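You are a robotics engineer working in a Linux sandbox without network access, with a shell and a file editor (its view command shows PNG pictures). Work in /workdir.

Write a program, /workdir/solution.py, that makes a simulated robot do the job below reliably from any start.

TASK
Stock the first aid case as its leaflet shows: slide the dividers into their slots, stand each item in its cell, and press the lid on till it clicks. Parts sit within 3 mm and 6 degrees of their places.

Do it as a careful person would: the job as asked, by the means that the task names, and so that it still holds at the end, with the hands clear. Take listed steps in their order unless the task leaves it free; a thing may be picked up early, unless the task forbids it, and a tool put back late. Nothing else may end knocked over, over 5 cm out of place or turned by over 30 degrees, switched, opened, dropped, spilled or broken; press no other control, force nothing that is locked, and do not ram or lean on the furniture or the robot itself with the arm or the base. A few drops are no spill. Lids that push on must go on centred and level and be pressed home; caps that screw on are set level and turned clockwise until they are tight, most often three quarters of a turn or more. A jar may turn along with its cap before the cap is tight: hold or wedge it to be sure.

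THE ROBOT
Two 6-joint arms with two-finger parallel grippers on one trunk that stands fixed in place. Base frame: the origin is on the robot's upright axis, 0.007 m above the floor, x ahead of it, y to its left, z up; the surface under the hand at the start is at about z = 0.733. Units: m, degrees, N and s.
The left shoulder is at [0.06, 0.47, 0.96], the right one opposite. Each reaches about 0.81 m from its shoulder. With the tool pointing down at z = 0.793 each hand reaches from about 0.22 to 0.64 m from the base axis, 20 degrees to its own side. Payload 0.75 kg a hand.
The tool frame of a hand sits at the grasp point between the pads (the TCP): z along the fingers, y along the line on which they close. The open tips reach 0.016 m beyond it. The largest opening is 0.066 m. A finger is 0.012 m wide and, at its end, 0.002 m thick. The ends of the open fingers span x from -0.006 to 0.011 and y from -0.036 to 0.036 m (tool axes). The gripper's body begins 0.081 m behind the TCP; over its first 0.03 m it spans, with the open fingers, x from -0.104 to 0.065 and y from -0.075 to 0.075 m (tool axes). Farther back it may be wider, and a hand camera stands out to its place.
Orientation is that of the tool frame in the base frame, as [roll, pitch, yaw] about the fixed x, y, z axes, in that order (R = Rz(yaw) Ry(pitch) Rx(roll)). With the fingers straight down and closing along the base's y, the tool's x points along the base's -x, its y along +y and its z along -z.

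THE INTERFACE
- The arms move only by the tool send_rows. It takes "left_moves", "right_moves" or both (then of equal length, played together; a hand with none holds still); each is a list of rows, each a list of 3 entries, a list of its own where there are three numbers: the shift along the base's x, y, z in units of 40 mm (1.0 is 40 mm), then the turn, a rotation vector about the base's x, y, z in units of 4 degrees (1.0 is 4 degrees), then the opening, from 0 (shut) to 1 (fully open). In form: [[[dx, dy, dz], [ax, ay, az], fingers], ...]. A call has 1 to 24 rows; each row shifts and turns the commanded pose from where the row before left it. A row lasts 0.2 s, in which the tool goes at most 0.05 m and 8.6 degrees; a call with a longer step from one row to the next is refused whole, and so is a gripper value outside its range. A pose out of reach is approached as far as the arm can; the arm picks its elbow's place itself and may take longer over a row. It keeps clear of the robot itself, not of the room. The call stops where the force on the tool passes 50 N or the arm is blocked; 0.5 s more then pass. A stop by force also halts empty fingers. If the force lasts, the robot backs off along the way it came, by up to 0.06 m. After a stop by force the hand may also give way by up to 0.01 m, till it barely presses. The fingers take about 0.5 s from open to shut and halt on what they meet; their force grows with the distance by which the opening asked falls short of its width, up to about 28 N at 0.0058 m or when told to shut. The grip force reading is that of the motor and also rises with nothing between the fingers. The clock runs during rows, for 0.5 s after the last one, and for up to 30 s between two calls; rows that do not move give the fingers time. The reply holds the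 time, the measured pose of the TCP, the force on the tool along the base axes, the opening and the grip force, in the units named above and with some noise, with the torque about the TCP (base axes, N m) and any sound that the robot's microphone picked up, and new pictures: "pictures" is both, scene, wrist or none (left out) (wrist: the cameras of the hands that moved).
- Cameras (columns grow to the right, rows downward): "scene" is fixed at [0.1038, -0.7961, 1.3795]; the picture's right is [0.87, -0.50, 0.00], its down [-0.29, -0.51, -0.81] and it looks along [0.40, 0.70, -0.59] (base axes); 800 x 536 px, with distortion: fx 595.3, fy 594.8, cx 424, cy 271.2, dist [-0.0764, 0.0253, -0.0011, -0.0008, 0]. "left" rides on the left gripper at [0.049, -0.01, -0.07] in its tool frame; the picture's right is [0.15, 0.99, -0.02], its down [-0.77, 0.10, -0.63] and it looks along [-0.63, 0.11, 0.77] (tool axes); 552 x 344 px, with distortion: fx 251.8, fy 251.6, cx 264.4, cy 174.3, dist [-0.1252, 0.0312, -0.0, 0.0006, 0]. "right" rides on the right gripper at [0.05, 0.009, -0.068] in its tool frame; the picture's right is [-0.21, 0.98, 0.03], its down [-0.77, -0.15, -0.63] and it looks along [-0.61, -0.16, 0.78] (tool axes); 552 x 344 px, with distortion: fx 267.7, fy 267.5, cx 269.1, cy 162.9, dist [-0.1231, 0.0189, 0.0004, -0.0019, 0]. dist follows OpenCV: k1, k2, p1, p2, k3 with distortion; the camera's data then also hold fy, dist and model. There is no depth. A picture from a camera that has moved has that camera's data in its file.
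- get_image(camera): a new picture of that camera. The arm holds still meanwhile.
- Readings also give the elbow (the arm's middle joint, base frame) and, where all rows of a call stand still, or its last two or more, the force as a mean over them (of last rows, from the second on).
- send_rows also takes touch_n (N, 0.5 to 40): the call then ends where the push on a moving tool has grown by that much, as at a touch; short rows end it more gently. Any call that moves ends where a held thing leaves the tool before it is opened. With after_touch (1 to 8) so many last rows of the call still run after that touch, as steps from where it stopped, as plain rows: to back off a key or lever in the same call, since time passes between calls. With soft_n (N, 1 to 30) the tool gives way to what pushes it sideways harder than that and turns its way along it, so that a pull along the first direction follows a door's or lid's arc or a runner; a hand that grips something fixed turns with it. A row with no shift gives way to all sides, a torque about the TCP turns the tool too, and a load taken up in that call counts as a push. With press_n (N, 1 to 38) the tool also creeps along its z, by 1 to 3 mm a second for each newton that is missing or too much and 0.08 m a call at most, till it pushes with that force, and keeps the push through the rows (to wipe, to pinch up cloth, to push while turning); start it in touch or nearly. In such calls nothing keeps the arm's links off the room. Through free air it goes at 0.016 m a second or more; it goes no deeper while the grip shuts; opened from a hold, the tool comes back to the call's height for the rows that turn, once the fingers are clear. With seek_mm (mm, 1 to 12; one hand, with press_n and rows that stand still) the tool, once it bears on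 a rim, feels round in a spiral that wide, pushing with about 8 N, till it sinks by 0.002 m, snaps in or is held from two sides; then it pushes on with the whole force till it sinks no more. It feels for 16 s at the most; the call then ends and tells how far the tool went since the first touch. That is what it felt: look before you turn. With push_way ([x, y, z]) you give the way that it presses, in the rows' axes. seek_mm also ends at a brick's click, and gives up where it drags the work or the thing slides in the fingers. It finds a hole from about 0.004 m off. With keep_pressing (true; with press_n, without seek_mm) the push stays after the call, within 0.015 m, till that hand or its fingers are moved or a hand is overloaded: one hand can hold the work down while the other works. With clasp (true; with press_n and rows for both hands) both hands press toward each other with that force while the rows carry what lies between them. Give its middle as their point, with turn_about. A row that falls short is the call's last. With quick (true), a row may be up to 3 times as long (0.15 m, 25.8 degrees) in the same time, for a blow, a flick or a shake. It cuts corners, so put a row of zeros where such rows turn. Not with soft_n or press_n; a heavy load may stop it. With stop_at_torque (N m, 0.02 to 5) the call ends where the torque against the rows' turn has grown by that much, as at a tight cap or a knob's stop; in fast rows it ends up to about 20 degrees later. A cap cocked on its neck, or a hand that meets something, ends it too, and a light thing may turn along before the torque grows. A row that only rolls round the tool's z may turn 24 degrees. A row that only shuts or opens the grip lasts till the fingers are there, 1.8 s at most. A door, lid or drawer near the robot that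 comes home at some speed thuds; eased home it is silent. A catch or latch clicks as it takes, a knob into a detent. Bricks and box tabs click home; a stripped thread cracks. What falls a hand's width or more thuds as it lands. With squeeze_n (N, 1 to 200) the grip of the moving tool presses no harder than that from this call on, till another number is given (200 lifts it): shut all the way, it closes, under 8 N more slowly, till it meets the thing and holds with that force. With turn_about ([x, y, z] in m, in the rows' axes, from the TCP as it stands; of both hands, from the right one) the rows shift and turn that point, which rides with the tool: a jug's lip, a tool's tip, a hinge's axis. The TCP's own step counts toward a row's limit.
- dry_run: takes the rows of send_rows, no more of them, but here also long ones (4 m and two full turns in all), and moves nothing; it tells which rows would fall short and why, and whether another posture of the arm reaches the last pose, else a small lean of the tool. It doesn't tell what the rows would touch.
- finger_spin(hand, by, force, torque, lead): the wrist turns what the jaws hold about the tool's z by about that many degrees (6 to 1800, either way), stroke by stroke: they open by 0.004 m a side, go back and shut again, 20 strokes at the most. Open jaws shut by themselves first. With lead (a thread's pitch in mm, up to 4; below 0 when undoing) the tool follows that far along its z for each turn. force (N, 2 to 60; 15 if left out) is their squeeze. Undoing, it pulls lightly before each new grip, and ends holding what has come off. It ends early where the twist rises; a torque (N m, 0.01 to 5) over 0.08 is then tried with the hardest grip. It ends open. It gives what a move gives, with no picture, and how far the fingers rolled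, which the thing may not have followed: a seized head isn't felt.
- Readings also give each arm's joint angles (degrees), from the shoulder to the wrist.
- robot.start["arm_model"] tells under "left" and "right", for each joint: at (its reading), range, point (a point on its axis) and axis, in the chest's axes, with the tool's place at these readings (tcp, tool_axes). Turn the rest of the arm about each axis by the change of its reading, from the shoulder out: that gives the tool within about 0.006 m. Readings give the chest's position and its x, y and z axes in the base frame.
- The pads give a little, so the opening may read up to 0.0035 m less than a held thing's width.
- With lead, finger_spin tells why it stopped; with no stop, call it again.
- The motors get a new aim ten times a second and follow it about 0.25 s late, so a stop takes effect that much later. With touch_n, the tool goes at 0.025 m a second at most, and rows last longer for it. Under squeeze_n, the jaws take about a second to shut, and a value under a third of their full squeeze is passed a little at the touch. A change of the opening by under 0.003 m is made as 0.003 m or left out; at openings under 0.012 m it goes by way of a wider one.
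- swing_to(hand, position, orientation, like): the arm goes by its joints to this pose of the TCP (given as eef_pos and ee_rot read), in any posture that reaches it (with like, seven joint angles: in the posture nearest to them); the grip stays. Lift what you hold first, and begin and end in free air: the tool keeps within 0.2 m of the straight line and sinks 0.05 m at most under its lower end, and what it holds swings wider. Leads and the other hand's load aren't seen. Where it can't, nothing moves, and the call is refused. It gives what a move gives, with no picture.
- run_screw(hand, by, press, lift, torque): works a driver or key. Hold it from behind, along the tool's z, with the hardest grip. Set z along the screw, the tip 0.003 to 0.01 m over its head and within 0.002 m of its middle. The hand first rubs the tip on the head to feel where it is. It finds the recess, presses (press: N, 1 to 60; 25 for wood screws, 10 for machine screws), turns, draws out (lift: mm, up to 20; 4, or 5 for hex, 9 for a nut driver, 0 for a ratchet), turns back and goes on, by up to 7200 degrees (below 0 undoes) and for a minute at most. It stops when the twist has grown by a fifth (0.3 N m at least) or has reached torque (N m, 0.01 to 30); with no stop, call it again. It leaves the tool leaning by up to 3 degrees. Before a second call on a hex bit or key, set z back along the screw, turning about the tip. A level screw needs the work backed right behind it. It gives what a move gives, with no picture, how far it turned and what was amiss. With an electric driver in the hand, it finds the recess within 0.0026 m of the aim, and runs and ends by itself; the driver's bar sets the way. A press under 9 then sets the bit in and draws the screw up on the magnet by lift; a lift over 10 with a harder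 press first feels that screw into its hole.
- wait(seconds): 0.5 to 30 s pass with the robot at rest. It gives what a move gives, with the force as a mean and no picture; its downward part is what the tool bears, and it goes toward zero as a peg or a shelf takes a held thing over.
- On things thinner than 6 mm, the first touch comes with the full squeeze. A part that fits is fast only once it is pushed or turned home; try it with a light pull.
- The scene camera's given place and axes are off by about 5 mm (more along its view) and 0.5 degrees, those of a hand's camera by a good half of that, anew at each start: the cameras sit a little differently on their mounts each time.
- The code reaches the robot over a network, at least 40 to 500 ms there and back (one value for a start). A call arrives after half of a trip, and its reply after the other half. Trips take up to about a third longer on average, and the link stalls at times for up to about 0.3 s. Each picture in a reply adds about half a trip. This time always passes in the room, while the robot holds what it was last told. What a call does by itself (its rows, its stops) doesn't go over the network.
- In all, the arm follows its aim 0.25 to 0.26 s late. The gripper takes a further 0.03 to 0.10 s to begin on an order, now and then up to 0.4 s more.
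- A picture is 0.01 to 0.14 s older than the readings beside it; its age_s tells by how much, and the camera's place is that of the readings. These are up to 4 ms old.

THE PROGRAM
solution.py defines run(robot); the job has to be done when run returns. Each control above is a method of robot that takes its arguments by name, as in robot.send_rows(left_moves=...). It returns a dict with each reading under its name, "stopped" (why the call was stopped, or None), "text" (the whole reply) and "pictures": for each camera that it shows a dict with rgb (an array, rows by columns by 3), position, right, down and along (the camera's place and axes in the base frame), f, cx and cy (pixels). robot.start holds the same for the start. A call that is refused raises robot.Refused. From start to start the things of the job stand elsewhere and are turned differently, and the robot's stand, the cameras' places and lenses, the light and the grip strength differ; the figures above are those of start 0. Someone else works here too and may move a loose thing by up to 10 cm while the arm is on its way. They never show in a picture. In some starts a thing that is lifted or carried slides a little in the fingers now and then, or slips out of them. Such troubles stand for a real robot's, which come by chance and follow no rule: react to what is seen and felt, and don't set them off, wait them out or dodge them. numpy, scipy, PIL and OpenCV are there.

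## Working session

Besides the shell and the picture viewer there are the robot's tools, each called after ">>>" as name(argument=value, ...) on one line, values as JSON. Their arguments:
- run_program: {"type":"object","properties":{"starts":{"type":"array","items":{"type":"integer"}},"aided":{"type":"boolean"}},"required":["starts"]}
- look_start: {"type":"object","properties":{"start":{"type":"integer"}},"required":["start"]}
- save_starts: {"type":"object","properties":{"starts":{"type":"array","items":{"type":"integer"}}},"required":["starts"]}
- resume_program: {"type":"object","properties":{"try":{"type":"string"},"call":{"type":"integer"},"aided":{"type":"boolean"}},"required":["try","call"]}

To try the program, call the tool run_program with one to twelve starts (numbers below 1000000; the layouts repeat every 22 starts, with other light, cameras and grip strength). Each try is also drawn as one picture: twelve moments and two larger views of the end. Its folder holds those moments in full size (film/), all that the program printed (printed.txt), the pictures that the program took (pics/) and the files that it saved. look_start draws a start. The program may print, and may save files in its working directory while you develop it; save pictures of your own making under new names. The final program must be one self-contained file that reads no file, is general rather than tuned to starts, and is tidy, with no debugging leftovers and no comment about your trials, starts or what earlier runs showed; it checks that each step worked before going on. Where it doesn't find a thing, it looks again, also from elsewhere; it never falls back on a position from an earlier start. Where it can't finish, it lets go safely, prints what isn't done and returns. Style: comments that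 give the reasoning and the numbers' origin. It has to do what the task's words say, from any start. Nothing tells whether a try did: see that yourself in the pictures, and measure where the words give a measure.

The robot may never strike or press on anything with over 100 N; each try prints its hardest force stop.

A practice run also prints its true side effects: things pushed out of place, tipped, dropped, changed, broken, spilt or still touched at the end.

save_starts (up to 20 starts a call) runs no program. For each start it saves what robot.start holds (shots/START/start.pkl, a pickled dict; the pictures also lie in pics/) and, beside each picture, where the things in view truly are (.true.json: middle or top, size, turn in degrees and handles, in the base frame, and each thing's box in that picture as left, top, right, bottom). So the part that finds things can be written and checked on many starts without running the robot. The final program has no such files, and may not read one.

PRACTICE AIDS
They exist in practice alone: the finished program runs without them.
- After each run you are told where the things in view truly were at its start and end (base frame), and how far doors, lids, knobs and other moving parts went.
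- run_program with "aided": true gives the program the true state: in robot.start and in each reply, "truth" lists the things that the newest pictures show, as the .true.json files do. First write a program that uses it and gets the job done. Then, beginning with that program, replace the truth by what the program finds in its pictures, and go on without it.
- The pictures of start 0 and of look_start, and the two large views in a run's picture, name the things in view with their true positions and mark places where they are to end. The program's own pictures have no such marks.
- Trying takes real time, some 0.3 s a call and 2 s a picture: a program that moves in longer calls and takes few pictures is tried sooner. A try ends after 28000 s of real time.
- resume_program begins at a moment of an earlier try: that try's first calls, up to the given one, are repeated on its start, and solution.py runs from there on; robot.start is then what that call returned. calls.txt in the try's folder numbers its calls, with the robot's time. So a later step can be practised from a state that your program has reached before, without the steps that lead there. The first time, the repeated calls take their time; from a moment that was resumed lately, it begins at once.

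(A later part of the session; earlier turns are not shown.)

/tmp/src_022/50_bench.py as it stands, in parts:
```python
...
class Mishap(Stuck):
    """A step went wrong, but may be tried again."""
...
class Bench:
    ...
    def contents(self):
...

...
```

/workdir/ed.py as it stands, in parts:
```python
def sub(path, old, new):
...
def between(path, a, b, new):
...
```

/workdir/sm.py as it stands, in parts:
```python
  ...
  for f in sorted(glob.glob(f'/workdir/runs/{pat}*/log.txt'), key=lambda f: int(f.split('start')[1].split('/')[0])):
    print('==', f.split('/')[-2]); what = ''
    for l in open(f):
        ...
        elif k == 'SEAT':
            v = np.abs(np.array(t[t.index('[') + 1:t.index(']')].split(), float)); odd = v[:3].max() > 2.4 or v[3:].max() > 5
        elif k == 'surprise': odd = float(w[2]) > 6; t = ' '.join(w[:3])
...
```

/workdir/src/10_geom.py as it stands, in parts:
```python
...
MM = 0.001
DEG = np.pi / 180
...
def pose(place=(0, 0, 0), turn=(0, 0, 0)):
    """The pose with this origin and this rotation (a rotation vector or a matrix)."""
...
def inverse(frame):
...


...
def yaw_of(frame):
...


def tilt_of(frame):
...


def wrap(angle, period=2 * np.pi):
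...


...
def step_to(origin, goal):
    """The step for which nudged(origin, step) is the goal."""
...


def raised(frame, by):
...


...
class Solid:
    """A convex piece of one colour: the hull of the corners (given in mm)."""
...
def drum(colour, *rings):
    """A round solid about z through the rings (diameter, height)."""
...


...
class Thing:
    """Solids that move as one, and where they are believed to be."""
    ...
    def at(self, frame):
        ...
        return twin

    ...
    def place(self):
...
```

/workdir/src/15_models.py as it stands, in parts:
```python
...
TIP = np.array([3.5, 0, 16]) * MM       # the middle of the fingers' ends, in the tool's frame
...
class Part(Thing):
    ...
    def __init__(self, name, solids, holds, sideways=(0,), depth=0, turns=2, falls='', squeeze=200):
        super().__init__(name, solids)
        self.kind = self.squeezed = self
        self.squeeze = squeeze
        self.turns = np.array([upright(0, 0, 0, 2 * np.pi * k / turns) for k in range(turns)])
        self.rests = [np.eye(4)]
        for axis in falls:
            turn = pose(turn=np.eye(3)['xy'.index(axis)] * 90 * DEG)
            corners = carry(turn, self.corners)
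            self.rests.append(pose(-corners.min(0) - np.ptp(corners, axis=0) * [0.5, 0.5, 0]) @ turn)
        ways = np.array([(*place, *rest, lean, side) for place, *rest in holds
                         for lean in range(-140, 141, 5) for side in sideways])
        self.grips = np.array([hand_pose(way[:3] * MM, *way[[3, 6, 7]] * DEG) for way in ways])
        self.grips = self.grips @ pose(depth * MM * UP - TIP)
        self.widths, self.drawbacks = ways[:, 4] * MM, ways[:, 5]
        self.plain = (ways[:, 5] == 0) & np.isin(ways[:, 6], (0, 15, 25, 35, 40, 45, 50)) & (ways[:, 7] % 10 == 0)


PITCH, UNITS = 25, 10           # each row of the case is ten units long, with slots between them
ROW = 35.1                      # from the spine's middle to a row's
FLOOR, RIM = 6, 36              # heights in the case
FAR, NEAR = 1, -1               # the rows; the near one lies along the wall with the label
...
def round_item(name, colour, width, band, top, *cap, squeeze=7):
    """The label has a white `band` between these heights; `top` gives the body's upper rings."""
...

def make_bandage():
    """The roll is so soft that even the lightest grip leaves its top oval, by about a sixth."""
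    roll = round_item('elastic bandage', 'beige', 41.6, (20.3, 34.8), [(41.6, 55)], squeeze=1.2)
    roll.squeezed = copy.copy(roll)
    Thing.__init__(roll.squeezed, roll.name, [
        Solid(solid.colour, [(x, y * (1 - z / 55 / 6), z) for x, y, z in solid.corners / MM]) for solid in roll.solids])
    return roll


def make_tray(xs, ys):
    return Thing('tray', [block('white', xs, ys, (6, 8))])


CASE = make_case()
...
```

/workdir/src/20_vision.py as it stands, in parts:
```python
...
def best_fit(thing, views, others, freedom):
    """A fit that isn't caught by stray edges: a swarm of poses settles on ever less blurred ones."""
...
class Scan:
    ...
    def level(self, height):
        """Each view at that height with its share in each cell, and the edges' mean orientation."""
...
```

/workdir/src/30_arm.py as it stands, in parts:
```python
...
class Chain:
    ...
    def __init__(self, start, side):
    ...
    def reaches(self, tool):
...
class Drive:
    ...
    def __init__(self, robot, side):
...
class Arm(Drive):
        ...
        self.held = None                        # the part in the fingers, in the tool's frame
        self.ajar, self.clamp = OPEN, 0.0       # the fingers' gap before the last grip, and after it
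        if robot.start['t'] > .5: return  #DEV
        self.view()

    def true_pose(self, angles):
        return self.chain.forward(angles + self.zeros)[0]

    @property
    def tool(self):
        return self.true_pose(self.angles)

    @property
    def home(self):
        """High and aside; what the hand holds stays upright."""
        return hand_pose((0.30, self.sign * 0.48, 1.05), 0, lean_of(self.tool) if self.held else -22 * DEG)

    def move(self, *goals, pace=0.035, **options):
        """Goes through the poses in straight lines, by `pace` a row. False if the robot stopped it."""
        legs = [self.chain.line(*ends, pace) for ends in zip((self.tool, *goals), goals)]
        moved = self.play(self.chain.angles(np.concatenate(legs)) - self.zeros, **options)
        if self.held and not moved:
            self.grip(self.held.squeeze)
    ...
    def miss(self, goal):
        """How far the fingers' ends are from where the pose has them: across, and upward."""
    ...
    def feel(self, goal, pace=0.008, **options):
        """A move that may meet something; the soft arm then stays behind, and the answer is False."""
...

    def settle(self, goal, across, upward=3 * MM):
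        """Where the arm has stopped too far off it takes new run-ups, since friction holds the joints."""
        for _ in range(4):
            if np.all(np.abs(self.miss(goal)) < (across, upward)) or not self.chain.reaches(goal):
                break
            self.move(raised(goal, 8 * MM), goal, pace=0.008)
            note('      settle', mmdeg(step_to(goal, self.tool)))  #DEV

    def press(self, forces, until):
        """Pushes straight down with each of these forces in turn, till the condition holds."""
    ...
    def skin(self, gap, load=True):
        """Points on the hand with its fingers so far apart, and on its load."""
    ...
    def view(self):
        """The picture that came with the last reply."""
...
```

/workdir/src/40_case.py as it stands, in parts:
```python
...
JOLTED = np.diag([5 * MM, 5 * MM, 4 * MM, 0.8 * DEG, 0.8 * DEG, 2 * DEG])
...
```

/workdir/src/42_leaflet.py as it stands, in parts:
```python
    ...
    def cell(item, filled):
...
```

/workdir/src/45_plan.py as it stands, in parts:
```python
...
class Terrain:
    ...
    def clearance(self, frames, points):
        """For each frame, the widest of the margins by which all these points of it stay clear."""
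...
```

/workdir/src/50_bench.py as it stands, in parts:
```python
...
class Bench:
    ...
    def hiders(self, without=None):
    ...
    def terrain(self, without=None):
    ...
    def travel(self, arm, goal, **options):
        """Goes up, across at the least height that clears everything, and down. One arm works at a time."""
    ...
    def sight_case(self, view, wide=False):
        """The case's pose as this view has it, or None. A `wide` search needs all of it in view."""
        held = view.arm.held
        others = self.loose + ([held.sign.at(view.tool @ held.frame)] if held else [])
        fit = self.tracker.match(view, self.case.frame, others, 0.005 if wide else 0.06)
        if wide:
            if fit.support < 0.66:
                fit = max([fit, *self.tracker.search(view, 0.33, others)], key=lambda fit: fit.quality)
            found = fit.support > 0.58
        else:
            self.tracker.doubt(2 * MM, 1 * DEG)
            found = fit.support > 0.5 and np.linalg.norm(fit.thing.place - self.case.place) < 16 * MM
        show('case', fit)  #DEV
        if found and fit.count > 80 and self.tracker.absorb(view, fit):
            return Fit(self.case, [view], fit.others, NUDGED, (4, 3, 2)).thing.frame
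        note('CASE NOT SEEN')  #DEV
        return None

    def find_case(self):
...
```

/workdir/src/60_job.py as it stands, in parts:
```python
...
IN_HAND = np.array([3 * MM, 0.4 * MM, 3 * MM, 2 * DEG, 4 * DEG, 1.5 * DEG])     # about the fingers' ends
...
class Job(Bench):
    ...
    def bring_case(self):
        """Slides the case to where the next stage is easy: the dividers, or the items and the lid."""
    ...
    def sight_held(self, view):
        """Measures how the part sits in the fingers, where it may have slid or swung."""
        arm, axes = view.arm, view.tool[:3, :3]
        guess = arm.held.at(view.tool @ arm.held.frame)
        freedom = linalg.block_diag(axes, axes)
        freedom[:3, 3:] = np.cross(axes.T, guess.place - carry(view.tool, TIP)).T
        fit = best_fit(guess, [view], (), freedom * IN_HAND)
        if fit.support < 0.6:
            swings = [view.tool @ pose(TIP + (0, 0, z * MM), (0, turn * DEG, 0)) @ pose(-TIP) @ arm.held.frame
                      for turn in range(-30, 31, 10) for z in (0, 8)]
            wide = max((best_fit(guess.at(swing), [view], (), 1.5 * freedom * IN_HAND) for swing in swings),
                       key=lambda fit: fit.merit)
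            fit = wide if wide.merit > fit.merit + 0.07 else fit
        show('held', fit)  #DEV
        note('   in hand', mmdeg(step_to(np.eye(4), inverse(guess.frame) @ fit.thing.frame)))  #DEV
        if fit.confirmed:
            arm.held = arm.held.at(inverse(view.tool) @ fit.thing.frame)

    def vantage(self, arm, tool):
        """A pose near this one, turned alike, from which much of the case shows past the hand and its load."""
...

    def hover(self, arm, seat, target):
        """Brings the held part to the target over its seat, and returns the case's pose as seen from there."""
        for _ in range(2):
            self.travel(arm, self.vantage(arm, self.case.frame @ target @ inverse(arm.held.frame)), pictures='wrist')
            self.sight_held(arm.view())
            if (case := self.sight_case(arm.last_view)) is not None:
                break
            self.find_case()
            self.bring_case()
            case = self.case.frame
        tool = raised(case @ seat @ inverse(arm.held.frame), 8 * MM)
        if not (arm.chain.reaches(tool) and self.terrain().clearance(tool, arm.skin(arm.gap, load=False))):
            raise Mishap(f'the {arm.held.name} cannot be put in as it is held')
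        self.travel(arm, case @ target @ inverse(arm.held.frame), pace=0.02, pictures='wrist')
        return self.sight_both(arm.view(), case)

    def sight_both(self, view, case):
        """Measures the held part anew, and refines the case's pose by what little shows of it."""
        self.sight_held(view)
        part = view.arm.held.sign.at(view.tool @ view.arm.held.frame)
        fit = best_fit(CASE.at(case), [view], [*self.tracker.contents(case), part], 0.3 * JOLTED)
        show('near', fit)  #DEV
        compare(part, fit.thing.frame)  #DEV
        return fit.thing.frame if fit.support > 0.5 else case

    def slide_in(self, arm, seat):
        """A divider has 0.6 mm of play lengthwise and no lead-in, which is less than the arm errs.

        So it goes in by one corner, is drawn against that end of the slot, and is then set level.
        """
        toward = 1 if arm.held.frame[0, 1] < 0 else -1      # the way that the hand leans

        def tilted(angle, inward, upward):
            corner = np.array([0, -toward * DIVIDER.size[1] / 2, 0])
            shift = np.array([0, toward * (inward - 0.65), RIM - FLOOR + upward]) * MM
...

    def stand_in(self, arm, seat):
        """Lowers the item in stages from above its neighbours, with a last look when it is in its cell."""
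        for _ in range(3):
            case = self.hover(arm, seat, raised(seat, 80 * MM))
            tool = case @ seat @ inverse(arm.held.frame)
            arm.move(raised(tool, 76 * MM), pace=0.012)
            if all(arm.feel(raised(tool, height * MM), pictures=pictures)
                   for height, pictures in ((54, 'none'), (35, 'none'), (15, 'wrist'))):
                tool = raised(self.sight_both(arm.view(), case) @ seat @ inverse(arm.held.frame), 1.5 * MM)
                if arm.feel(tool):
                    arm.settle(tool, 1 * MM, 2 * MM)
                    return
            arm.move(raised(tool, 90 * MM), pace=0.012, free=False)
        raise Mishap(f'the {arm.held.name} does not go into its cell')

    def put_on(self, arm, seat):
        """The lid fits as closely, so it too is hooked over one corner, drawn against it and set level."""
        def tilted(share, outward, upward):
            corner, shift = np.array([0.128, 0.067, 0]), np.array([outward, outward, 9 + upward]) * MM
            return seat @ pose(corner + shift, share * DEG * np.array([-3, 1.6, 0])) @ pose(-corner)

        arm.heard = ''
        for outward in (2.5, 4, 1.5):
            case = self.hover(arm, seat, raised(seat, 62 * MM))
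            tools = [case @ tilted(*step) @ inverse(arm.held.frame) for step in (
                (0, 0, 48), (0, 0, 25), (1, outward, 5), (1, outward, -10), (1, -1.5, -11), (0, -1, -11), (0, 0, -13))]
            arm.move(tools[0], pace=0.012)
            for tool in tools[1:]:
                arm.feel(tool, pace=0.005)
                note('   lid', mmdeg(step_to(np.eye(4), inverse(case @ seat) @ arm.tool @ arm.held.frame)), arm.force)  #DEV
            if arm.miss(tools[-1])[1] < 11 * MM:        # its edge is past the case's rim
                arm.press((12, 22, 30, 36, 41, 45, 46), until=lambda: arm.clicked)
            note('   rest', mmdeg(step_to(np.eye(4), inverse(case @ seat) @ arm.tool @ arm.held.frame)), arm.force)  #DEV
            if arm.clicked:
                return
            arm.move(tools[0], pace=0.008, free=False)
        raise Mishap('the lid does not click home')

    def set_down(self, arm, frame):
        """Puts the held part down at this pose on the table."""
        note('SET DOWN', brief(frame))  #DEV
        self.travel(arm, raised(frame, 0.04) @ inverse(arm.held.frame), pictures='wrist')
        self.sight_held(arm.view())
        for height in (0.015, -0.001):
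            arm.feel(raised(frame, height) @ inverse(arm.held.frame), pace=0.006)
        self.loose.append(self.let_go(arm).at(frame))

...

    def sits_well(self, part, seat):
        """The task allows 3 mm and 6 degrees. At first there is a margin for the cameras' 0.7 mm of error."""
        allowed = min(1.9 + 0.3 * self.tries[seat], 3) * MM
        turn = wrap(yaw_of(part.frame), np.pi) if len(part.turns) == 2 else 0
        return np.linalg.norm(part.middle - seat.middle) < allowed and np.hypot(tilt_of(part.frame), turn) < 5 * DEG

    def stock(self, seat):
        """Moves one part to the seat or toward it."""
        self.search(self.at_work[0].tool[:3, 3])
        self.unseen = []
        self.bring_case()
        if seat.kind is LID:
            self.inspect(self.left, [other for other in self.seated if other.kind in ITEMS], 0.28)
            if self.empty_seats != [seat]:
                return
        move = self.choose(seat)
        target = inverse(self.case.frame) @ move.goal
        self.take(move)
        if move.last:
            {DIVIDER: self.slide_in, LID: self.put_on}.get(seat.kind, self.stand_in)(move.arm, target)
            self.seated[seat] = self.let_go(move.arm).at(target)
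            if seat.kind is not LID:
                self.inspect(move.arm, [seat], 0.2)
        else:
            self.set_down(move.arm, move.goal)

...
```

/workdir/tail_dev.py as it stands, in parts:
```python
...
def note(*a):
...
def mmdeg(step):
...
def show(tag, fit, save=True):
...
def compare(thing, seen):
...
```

```bash
cd /workdir && export OMP_NUM_THREADS=1 OPENBLAS_NUM_THREADS=1
python3 - <<'E'
from ed import *
p='src/15_models.py'
between(p,"def make_bandage","def make_tray",'''def make_bandage():
    """The roll is so soft that even the lightest grip leaves it oval above its label."""
    roll = round_item('elastic bandage', 'beige', 41.6, (20.3, 34.8), [(41.6, 55)], squeeze=1.1)
    top = drum('beige', (32, 34.8), (32, 55)).corners / MM
    roll.squeezed = copy.copy(roll)
    Thing.__init__(roll.squeezed, roll.name, [Solid('beige', [*top - (6, 0, 0), *top + (6, 0, 0)]), *roll.solids[1:]])
    return roll


''')
sub(p,'''        self.plain = (ways''','''        self.plain = (ways''')
sub(p,'''

PITCH, UNITS''','''
    @property
    def soft(self):
        return self.kind.squeezed is not self.kind


PITCH, UNITS''')
p='src/30_arm.py'
sub(p,"def settle(self, goal, across, upward=3 * MM):","def settle(self, goal, across, upward=3 * MM, free=True):")
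sub(p,"goal, pace=0.008)\n            note('      settle'","goal, pace=0.008, free=free)\n            note('      settle'")
p='src/50_bench.py'
sub(p,"found = fit.support > 0.58","found = fit.support > 0.58 and fit.count > 100")
sub(p,"if found and fit.count > 80 and","if found and fit.count > 50 and")
p='src/60_job.py'
between(p,"        fit = best_fit(guess, [view], (), freedom * IN_HAND)","        show('held'",'''        freedom *= IN_HAND * (0.15 if guess.soft else 1)       # a dent varies more than the grip does
        fit = best_fit(guess, [view], self.hiders(), freedom)
        if fit.support < 0.6 and not guess.soft:
            swings = [view.tool @ pose(TIP + (0, 0, z * MM), (0, turn * DEG, 0)) @ pose(-TIP) @ arm.held.frame
                      for turn in range(-30, 31, 10) for z in (0, 8)]
            wide = max((best_fit(guess.at(swing), [view], self.hiders(), 1.5 * freedom) for swing in swings),
                       key=lambda fit: fit.merit)
            fit = wide if wide.merit > fit.merit + 0.1 else fit
''')
between(p,"    def hover(","    def slide_in",'''    def hover(self, arm, seat, target):
        """Brings the held part to the target over its seat, and returns the case's pose as seen from there."""
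        for attempt in range(4):
            self.travel(arm, self.vantage(arm, self.case.frame @ target @ inverse(arm.held.frame)), pictures='wrist')
            self.sight_held(arm.view())
            case = self.sight_case(arm.last_view)
            if case is None and attempt % 2 == 0:       # the other hand has a free view
                self.find_case()
                self.bring_case()
                continue
            case = self.case.frame if case is None else case
            tool = raised(case @ seat @ inverse(arm.held.frame), 8 * MM)
            if not (arm.chain.reaches(tool) and self.terrain().clearance(tool, arm.skin(arm.gap, load=False))):
                break
            self.travel(arm, case @ target @ inverse(arm.held.frame), pace=0.02, pictures='wrist')
            if (case := self.sight_both(arm.view(), case)) is not None:
                return case
        raise Mishap(f'the {arm.held.name} cannot be put in as it is held')

    def sight_both(self, view, case):
        """Refines the case's pose by what little shows of it; None if it or the held part has shifted."""
        arm, before = view.arm, view.arm.held
        self.sight_held(view)
        part = arm.held.sign.at(view.tool @ arm.held.frame)
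        fit = best_fit(CASE.at(case), [view], [*self.tracker.contents(case), part], 0.3 * JOLTED)
        show('near', fit)  #DEV
        compare(part, fit.thing.frame)  #DEV
        if np.linalg.norm(arm.held.middle - before.middle) > 4 * MM or fit.support < 0.35 and fit.count > 60:
            note('SHIFTED')  #DEV
            arm.held = before
            return None
        return fit.thing.frame if fit.support > 0.5 and fit.count > 40 else case

''')
between(p,"    def stand_in","    def set_down",'''    def stand_in(self, arm, seat):
        """Lowers the item in stages from above its neighbours, with a last look when it is in its cell.

        It is taken right to the floor, as a bottle that falls by only 2 mm rocks out of place.
        """
        for _ in range(3):
            case = self.hover(arm, seat, raised(seat, 80 * MM))
            tool = case @ seat @ inverse(arm.held.frame)
            arm.move(raised(tool, 76 * MM), pace=0.012)
            stages = (54, 'none'), (35, 'none'), (15, 'wrist')
            if all(arm.feel(raised(tool, height * MM), pictures=pictures) for height, pictures in stages):
                if (case := self.sight_both(arm.view(), case)) is not None:
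                    down = raised(case @ seat @ inverse(arm.held.frame), -2 * MM)
                    arm.feel(down, pace=0.006)
                    arm.settle(down, 1.1 * MM, 3 * MM, free=False)
                    if arm.miss(down)[1] < 9 * MM:
                        return
            arm.move(raised(tool, 90 * MM), pace=0.012, free=False)
        raise Mishap(f'the {arm.held.name} does not go into its cell')

    def put_on(self, arm, seat):
        """The lid fits as closely, so it is hooked over one corner, drawn against it and set level.

        That corner goes down by half of the 9 mm from the rim to the flange, lest it catch outside the flange.
        """
        def tilted(share, outward, upward):
            corner, shift = np.array([0.128, 0.067, 0]), np.array([outward, outward, upward]) * MM
            return seat @ pose(corner + shift, share * DEG * np.array([-3, 1.6, 0])) @ pose(-corner)

        arm.heard = ''
        for outward, height in ((2.2, 4), (3.5, 4), (1.2, 2), (2.2, 5.5)):
            case = self.hover(arm, seat, raised(seat, 62 * MM))
            high, round_items, over, hooked, *rest = (case @ tilted(*step) @ inverse(arm.held.frame) for step in (
                (0, 0, 57), (0, 0, 34), (1, outward, 14), (1, outward, height),
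                (1, -2, height - 1), (0, -1.5, -1), (0, 0, -4)))
            arm.move(high, pace=0.012)
            if arm.feel(round_items) and arm.feel(over):
                arm.settle(over, 1.5 * MM, 2 * MM)
                arm.feel(hooked, pace=0.005)
                arm.settle(hooked, 1.5 * MM, 2.5 * MM, free=False)
                for tool in rest:
                    note('   lid', mmdeg(step_to(np.eye(4), inverse(case @ seat) @ arm.tool @ arm.held.frame)), arm.force)  #DEV
                    arm.feel(tool, pace=0.005)
                note('   lid', mmdeg(step_to(np.eye(4), inverse(case @ seat) @ arm.tool @ arm.held.frame)), arm.force)  #DEV
                if np.all(arm.miss(rest[-1]) < (6 * MM, 11 * MM)):      # its edge is past the rim
                    arm.press((12, 22, 29, 34, 38, 41, 44), until=lambda: arm.clicked)
            if arm.clicked:
                return
            note('LID FAILED')  #DEV
            arm.move(high, pace=0.008, free=False)
        raise Mishap('the lid does not click home')

''')
between(p,"    def sits_well","    def stock",'''    def sits_well(self, part, seat):
        """The task allows 3 mm and 6 degrees; the cameras err by 0.5 mm, and by 2 mm on a dented roll."""
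        allowed = min(2.1 + 0.2 * self.tries[seat], 3) + 1.5 * part.soft
        turn = wrap(yaw_of(part.frame), np.pi) if len(part.turns) == 2 else 0
        return np.linalg.norm(part.middle - seat.middle) < allowed * MM and np.hypot(tilt_of(part.frame), turn) < 5 * DEG

''')
E
sed -i "s/odd = v\[:3\].max() > 2.4 or v\[3:\].max() > 5/odd = np.linalg.norm(v[:3]) > 2.3 and w[2] != prev; prev = w[2] if odd else prev/; s/what = ''$/what = prev = ''/" sm.py
./build.sh dev
```

```text
2011 solution.py
```

>>> run_program(starts=[12,62,71,72], aided=true)

```text
start 12: the program ran to its end; ended at 1195 s after 417 calls; force stops 0; side effects: none; picture: runs/025_start12/film.png
truly, at the start (base frame, m): first aid case middle [0.533, 0.135, 0.767], turned -82.0 degrees; case divider middle [0.4, -0.086, 0.775], turned 91.0 degrees; case divider middle [0.4, -0.137, 0.775], turned 93.0 degrees; case divider middle [0.395, -0.205, 0.775], turned 96.0 degrees; case divider middle [0.393, -0.263, 0.775], turned 99.0 degrees; case divider middle [0.454, -0.073, 0.775], turned 87.0 degrees; case divider middle [0.477, -0.157, 0.775], turned 92.0 degrees; case divider middle [0.474, -0.237, 0.775], turned 72.0 degrees; case divider middle [0.456, -0.297, 0.775], turned 83.0 degrees; eye wash bottle middle [0.434, 0.376, 0.787], turned -127.0 degrees; burn gel jar middle [0.465, 0.523, 0.781], turned 114.0 degrees; bandage strip box middle [0.543, 0.363, 0.786], turned -102.0 degrees; gauze pad box middle [0.529, 0.544, 0.782], turned 144.0 degrees; elastic bandage middle [0.368, 0.33, 0.781]; exam glove box middle [0.526, 0.43, 0.784], turned 102.0 degrees; iodine bottle middle [0.433, 0.478, 0.788], turned 38.0 degrees
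truly, at the end (base frame, m): first aid case middle [0.433, 0.117, 0.767], turned -34.0 degrees; case divider middle [0.411, 0.175, 0.777], turned 146.0 degrees; case divider middle [0.495, 0.12, 0.777], turned 147.0 degrees; case divider middle [0.396, -0.187, 0.755], turned 158.0 degrees; case divider middle [0.395, -0.247, 0.755], turned 158.0 degrees; case divider middle [0.453, 0.147, 0.777], turned 146.0 degrees; case divider middle [0.477, -0.158, 0.775], turned 92.0 degrees; case divider middle [0.465, -0.246, 0.755], turned 4.0 degrees; case divider middle [0.456, -0.297, 0.775], turned 84.0 degrees; eye wash bottle middle [0.434, 0.376, 0.787], turned -127.0 degrees; burn gel jar middle [0.465, 0.523, 0.781], turned 114.0 degrees; bandage strip box middle [0.543, 0.363, 0.786], turned -102.0 degrees; gauze pad box middle [0.529, 0.544, 0.782], turned 144.0 degrees; elastic bandage middle [0.368, 0.33, 0.781]; exam glove box middle [0.526, 0.43, 0.784], turned 102.0 degrees; iodine bottle middle [0.433, 0.478, 0.788], turned 38.0 degrees
Trying again, as the divider does not go into its slot.
Trying again, as the divider does not go into its slot.
Trying again, as the divider is not where it was.
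Trying again, as the divider does not go into its slot.
Trying again, as the divider does not go into its slot.
Trying again, as the divider is not where it was.
Trying again, as the divider does not go into its slot.
Trying again, as the divider does not go into its slot.
Trying again, as the divider does not go into its slot.
Trying again, as the divider is not where it was.
Not done, as the divider would not go into its place. Still to be put in place: divider, divider, divider, divider, divider, exam glove box, iodine bottle, cotton ball jar, cold spray can, alcohol wipe box, eye wash bottle, burn gel jar, bandage strip box, gauze pad box, elastic bandage, lid.
calls 417 cpu 115

start 62: the program ran to its end; ended at 1904 s after 583 calls; force stops 16, the hardest at 78 N; side effects: aid lid is still touched; picture: runs/025_start62/film.png
truly, at the start (base frame, m): first aid case middle [0.498, 0.106, 0.767], turned -62.0 degrees; case divider middle [0.379, -0.151, 0.775], turned 102.0 degrees; case divider middle [0.403, -0.209, 0.775], turned 129.0 degrees; case divider middle [0.427, -0.291, 0.775], turned 111.0 degrees; case divider middle [0.444, -0.333, 0.775], turned 117.0 degrees; case divider middle [0.452, -0.155, 0.775], turned 119.0 degrees; case divider middle [0.459, -0.232, 0.775], turned 103.0 degrees; case divider middle [0.463, -0.258, 0.775], turned 98.0 degrees; case divider middle [0.524, -0.339, 0.775], turned 111.0 degrees; eye wash bottle middle [0.292, 0.314, 0.787], turned -23.0 degrees; burn gel jar middle [0.342, 0.498, 0.781], turned -1.0 degrees; bandage strip box middle [0.462, 0.318, 0.786], turned 46.0 degrees; gauze pad box middle [0.416, 0.51, 0.782], turned -106.0 degrees; elastic bandage middle [0.296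, 0.469, 0.78]; exam glove box middle [0.441, 0.404, 0.784], turned 110.0 degrees; iodine bottle middle [0.347, 0.422, 0.788], turned -82.0 degrees
truly, at the end (base frame, m): first aid case middle [0.358, 0.04, 0.767], turned -69.0 degrees; case divider middle [0.427, -0.041, 0.777], turned 111.0 degrees; case divider middle [0.299, 0.098, 0.777], turned 110.0 degrees; case divider middle [0.316, 0.051, 0.777], turned 111.0 degrees; case divider middle [0.373, 0.099, 0.777], turned -69.0 degrees; case divider middle [0.408, 0.006, 0.777], turned 111.0 degrees; case divider middle [0.352, -0.043, 0.777], turned 111.0 degrees; case divider middle [0.325, 0.028, 0.777], turned 111.0 degrees; case divider middle [0.391, 0.053, 0.777], turned 111.0 degrees; eye wash bottle middle [0.289, 0.12, 0.789], turned -48.0 degrees; burn gel jar middle [0.308, 0.073, 0.783], turned -53.0 degrees; bandage strip box middle [0.321, 0.038, 0.788], turned -70.0 degrees; gauze pad box middle [0.339, -0.009, 0.784], turned 111.0 degrees; elastic bandage middle [0.361, -0.066, 0.782]; exam glove box middle [0.359, 0.135, 0.786], turned 111.0 degrees; iodine bottle middle [0.381, 0.076, 0.79], turned -78.0 degrees
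Trying again, as the right arm was stopped on its way: None.
Trying again, as no grip takes the lid to its place.
Trying again, as no grip takes the lid to its place.
Trying again, as no grip takes the lid to its place.
Trying again, as no grip takes the lid to its place.
Trying again, as no grip takes the lid to its place.
Trying again, as the right arm was stopped on its way: None.
Trying again, as the right arm was stopped on its way: None.
Trying again, as the right arm was stopped on its way: None.
Not done, as the lid would not go into its place. Still to be put in place: lid.
calls 583 cpu 357

start 71: the program ran to its end; ended at 1367 s after 525 calls; force stops 0; side effects: none; picture: runs/025_start71/film.png
truly, at the start (base frame, m): first aid case middle [0.589, -0.019, 0.76], turned -103.0 degrees; case divider middle [0.376, -0.16, 0.768], turned 73.0 degrees; case divider middle [0.361, -0.253, 0.768], turned 67.0 degrees; case divider middle [0.327, -0.321, 0.768], turned 62.0 degrees; case divider middle [0.311, -0.34, 0.768], turned 66.0 degrees; case divider middle [0.454, -0.193, 0.768], turned 63.0 degrees; case divider middle [0.408, -0.237, 0.768], turned 87.0 degrees; case divider middle [0.417, -0.303, 0.768], turned 78.0 degrees; case divider middle [0.375, -0.369, 0.768], turned 80.0 degrees; eye wash bottle middle [0.527, 0.411, 0.78], turned 34.0 degrees; burn gel jar middle [0.516, 0.359, 0.774], turned -78.0 degrees; bandage strip box middle [0.57, 0.213, 0.779], turned 81.0 degrees; gauze pad box middle [0.662, 0.381, 0.775], turned 77.0 degrees; elastic bandage middle [0.488, 0.25, 0.773]; exam glove box middle [0.663, 0.299, 0.777], turned -18.0 degrees; iodine bottle middle [0.594, 0.437, 0.781], turned -174.0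 degrees
truly, at the end (base frame, m): first aid case middle [0.469, 0.046, 0.76], turned -13.0 degrees; case divider middle [0.477, 0.081, 0.77], turned 167.0 degrees; case divider middle [0.526, 0.069, 0.77], turned 166.0 degrees; case divider middle [0.461, 0.013, 0.77], turned 167.0 degrees; case divider middle [0.534, -0.005, 0.77], turned 167.0 degrees; case divider middle [0.429, 0.093, 0.77], turned 166.0 degrees; case divider middle [0.575, 0.057, 0.77], turned 167.0 degrees; case divider middle [0.388, 0.03, 0.77], turned 166.0 degrees; case divider middle [0.436, 0.019, 0.77], turned 166.0 degrees; eye wash bottle middle [0.364, 0.034, 0.782], turned -70.0 degrees; burn gel jar middle [0.413, 0.023, 0.776], turned -106.0 degrees; bandage strip box middle [0.448, 0.014, 0.781], turned 167.0 degrees; gauze pad box middle [0.496, 0.004, 0.777], turned -13.0 degrees; elastic bandage middle [0.559, -0.011, 0.775]; exam glove box middle [0.391, 0.101, 0.779], turned -13.0 degrees; iodine bottle middle [0.454, 0.086, 0.783], turned 162.0 degrees
Trying again, as the fingers met something at the lid.
Trying again, as the fingers met something at the lid.
Trying again, as the fingers met something at the lid.
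Trying again, as the fingers met something at the lid.
Trying again, as the fingers met something at the lid.
Trying again, as the fingers met something at the lid.
Trying again, as the fingers met something at the lid.
Trying again, as the fingers met something at the lid.
Trying again, as the fingers met something at the lid.
Not done, as the lid would not go into its place. Still to be put in place: lid.
calls 525 cpu 127

start 72: the program ran to its end; ended at 541 s after 172 calls; force stops 0; side effects: none; picture: runs/025_start72/film.png
truly, at the start (base frame, m): first aid case middle [0.481, 0.113, 0.76], turned -85.0 degrees; case divider middle [0.287, -0.081, 0.768], turned 71.0 degrees; case divider middle [0.282, -0.163, 0.768], turned 89.0 degrees; case divider middle [0.281, -0.243, 0.768], turned 98.0 degrees; case divider middle [0.28, -0.291, 0.768], turned 89.0 degrees; case divider middle [0.343, -0.122, 0.768], turned 88.0 degrees; case divider middle [0.327, -0.149, 0.768], turned 83.0 degrees; case divider middle [0.354, -0.242, 0.768], turned 91.0 degrees; case divider middle [0.345, -0.279, 0.768], turned 98.0 degrees; eye wash bottle middle [0.311, 0.333, 0.78], turned 130.0 degrees; burn gel jar middle [0.402, 0.531, 0.774], turned 97.0 degrees; bandage strip box middle [0.416, 0.316, 0.779], turned 78.0 degrees; gauze pad box middle [0.478, 0.524, 0.775], turned -95.0 degrees; elastic bandage middle [0.328, 0.416, 0.774]; exam glove box middle [0.478, 0.402, 0.777], turned -177.0 degrees; iodine bottle middle [0.337, 0.528, 0.781], turned -128.0 degrees
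truly, at the end (base frame, m): first aid case middle [0.385, 0.103, 0.76], turned -31.0 degrees; case divider middle [0.36, 0.158, 0.77], turned -30.0 degrees; case divider middle [0.282, -0.163, 0.768], turned 89.0 degrees; case divider middle [0.281, -0.243, 0.768], turned 98.0 degrees; case divider middle [0.28, -0.291, 0.768], turned 89.0 degrees; case divider middle [0.343, -0.122, 0.768], turned 88.0 degrees; case divider middle [0.327, -0.149, 0.768], turned 83.0 degrees; case divider middle [0.354, -0.242, 0.768], turned 91.0 degrees; case divider middle [0.345, -0.279, 0.768], turned 98.0 degrees; eye wash bottle middle [0.311, 0.333, 0.78], turned 130.0 degrees; burn gel jar middle [0.402, 0.531, 0.774], turned 97.0 degrees; bandage strip box middle [0.416, 0.316, 0.779], turned 78.0 degrees; gauze pad box middle [0.478, 0.524, 0.775], turned -95.0 degrees; elastic bandage middle [0.328, 0.416, 0.774]; exam glove box middle [0.478, 0.402, 0.777], turned -177.0 degrees; iodine bottle middle [0.337, 0.528, 0.781], turned -128.0 degrees
Trying again, as the fingers met something at the divider.
Trying again, as the fingers met something at the divider.
Trying again, as the fingers met something at the divider.
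Trying again, as the fingers met something at the divider.
Trying again, as the fingers met something at the divider.
Trying again, as the fingers met something at the divider.
Trying again, as the fingers met something at the divider.
Trying again, as the fingers met something at the divider.
Trying again, as the fingers met something at the divider.
Trying again, as the fingers met something at the divider.
Not done, as the divider would not go into its place. Still to be put in place: divider, divider, divider, divider, divider, divider, divider, exam glove box, iodine bottle, cotton ball jar, cold spray can, alcohol wipe box, eye wash bottle, burn gel jar, bandage strip box, gauze pad box, elastic bandage, lid.
calls 172 cpu 88
```

```bash
cd /workdir; python3 sm.py 025 | cut -c1-130 | head -70; python3 rel.py 025
```

```text
== 025_start12
  116 corner -22.5 [-3.8 -3.3 30.5 1.2 -1. 0.2] | divider r c4.4 L45
  121 corner -17.5 [-2.6 -2.7 25.4 1.4 -1.2 -0. ] | divider r c4.4 L45
  126 corner -13.2 [-4.9 -6.7 21.3 1. -1.1 -0.1] | divider r c4.4 L45
  132 half 3.5 [1.8 2.5 12.8 0.9 -0.7 0.2] | divider r c4.4 L45
  137 corner -18.3 [-6.4 -5.7 26.1 1.5 -1.1 0.2] | divider r c4.4 L45
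  138 MISHAP the divider does not go into its slot | divider r c4.4 L45
  138 SET DOWN (396.8 -206.5 752.0 y95.7 t0.1) | divider r c4.4 L45
  160 corner -19.0 [-2.9 -3.8 26.8 1.5 -1.2 -0.2] | divider r c4.4 L45
  165 corner -12.8 [-2.7 -1.8 21. 0.9 -0.9 0.2] | divider r c4.4 L45
  170 corner -5.8 [-3. -5.5 14.3 0.5 -0.6 0. ] | divider r c4.4 L45
  175 corner -18.1 [-1.6 -2.4 26. 1.3 -1.3 -0. ] | divider r c4.4 L45
  180 corner -6.8 [-1.4 -0.7 15.1 0.8 -0.6 0.2] | divider r c4.4 L45
  181 MISHAP the divider does not go into its slot | divider r c4.4 L45
  181 SET DOWN (396.5 -207.1 751.8 y95.9 t0.1) | divider r c4.4 L45
  189 fit before s0.25 c0.89 n156 | divider r c4.4 L45
  189 MISHAP the divider is not where it was | divider r c4.4 L45
  189 SEARCH ['divider'] [364.6 -236.2 861. ] | divider r c4.4 L45
  209 corner -10.0 [-3.6 -3.7 18.2 0.9 -1.1 0.2] | divider r c4.4 L45
  214 corner -21.7 [-2.3 -2.9 29.7 1.2 -1.1 0.1] | divider r c4.4 L45
  219 corner -12.8 [-4.5 -5. 20.8 1.3 -1.1 0.1] | divider r c4.4 L45
  224 corner -19.2 [-3.6 -6. 27.3 1. -1.2 0. ] | divider r c4.4 L45
  229 corner -10.9 [-2.9 -4. 19. 0.9 -1. -0.2] | divider r c4.4 L45
  230 MISHAP the divider does not go into its slot | divider r c4.4 L45
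  230 SET DOWN (394.8 -265.8 751.4 y98.4 t0.1) | divider r c4.4 L45
  252 corner -12.8 [-1.9 -3.1 21.4 0.5 -0.7 -0. ] | divider r c4.4 L45
  257 corner -17.3 [0.2 0.1 25.3 1.3 -1. 0. ] | divider r c4.4 L45
  262 corner -14.7 [-1.6 -2.4 22.9 1. -0.8 0.1] | divider r c4.4 L45
  267 corner -19.2 [1.3 -0.2 27.2 1.2 -1.1 -0.1] | divider r c4.4 L45
  272 corner -8.2 [2.9 2.4 16.3 1. -1. -0.1] | divider r c4.4 L45
  273 MISHAP the divider does not go into its slot | divider r c4.4 L45
  273 SET DOWN (395.9 -266.8 751.5 y97.9 t0.0) | divider r c4.4 L45
  281 fit before s0.30 c0.91 n152 | divider r c4.4 L45
  281 MISHAP the divider is not where it was | divider r c4.4 L45
  281 SEARCH ['divider'] [364.9 -296. 861.5] | divider r c4.4 L45
  300 corner -17.9 [-1.7 -2.9 25.9 1.1 -1.3 0.1] | divider r c4.4 L45
  305 corner -14.1 [-4. -3.9 22.2 1.1 -0.9 -0.1] | divider r c4.4 L45
  310 corner -15.1 [-4.8 -5.7 23.3 1. -0.8 -0.1] | divider r c4.4 L45
  315 corner -12.3 [-4.4 -5. 20.5 0.8 -1. 0.3] | divider r c4.4 L45
  320 corner -13.3 [-2.9 -2.7 21.4 1.1 -0.9 0.1] | divider r c4.4 L45
  321 MISHAP the divider does not go into its slot | divider r c4.4 L45
  321 SET DOWN (475.8 -239.6 752.5 y71.6 t0.2) | divider r c4.4 L45
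  343 corner -19.2 [-3.9 -4.3 27.1 1.2 -1.1 0.1] | divider r c4.4 L45
  348 corner -14.5 [-3.4 -3.7 22.8 0.8 -0.8 0.2] | divider r c4.4 L45
  353 corner -12.1 [-6.2 -6.7 20.4 0.8 -0.8 -0. ] | divider r c4.4 L45
  358 corner -5.9 [-3.4 -6.6 14.3 0.7 -0.7 -0.1] | divider r c4.4 L45
  363 corner -10.4 [-4.1 -4.8 18.7 0.7 -0.7 -0.1] | divider r c4.4 L45
  364 MISHAP the divider does not go into its slot | divider r c4.4 L45
  364 SET DOWN (475.8 -240.5 752.5 y71.6 t0.2) | divider r c4.4 L45
  386 corner -14.2 [-3.9 -3.5 22.3 1.1 -1. -0.1] | divider r c4.4 L45
  391 corner -16.2 [-4.5 -4.3 24.3 1.1 -0.9 -0. ] | divider r c4.4 L45
  396 corner -14.3 [-5.3 -4.9 22.5 1. -1.1 0.1] | divider r c4.4 L45
  401 corner -10.7 [-4.6 -5.1 19. 0.8 -0.8 -0.2] | divider r c4.4 L45
  406 corner -16.7 [-1.6 -2.2 24.8 1.1 -0.9 0.1] | divider r c4.4 L45
  407 MISHAP the divider does not go into its slot | divider r c4.4 L45
  407 SET DOWN (475.0 -240.4 752.0 y71.6 t0.1) | divider r c4.4 L45
  415 fit before s0.29 c0.78 n153 | divider r c4.4 L45
  415 MISHAP the divider is not where it was | divider r c4.4 L45
== 025_start62
  275 in hand [-2. -0.5 -6.3 -0.6 3.2 0.3 | alcohol w l c1.7 L20
  362 fit held s0.47 c0.84 n173 | elastic b l c1.3 L15
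  363 fit held s0.46 c0.83 n173 | elastic b l c1.3 L15
  367 fit held s0.41 c0.78 n119 | elastic b l c1.3 L15
  371 SEAT elastic bandage [1.1 2.2 -0.1 -0.6 0.2 -1.1] s0.54 c0.84 | elastic b l c1.3 L15
  382 SHORT [10.2 2.5 42.4] [25.6 64.5 33.2 5.9 74.6 -83.7] | lid r c1.1 L11
  384 STOPPED stopped in row 3 (right hand): the force on the tool passed its limit at 50 N (the readings are from after the stop)
  384 SHORT [-243.6 235.1 77.7] [25.6 64.4 30.5 5.1 76.2 -82.9] | lid r c1.1 L11
  385 MISHAP the right arm was stopped on its way: None | lid r c1.1 L11
  385 SET DOWN (600.6 -197.4 754.0 y109.8 t0.2) | lid r c1.1 L11
  386 STOPPED stopped in row 5 (right hand): the force on the tool passed its limit at 50 N (the readings are from after the stop)
025_start12
025_start62 212exa[0,0,0] 229iod[1,0,-1] 299eye[0,0,0] 316bur[0,0,0] 333ban[0,1,0] 351gau[0,1,0] 369ela[0,0,-1]
025_start71 223exa[0,0,0] 241iod[0,0,0] 314eye[0,0,0] 331bur[0,0,0] 349ban[0,0,0] 366gau[0,0,0] 391ela[0,0,-6] 413gau[0,0,0]
025_start72
```

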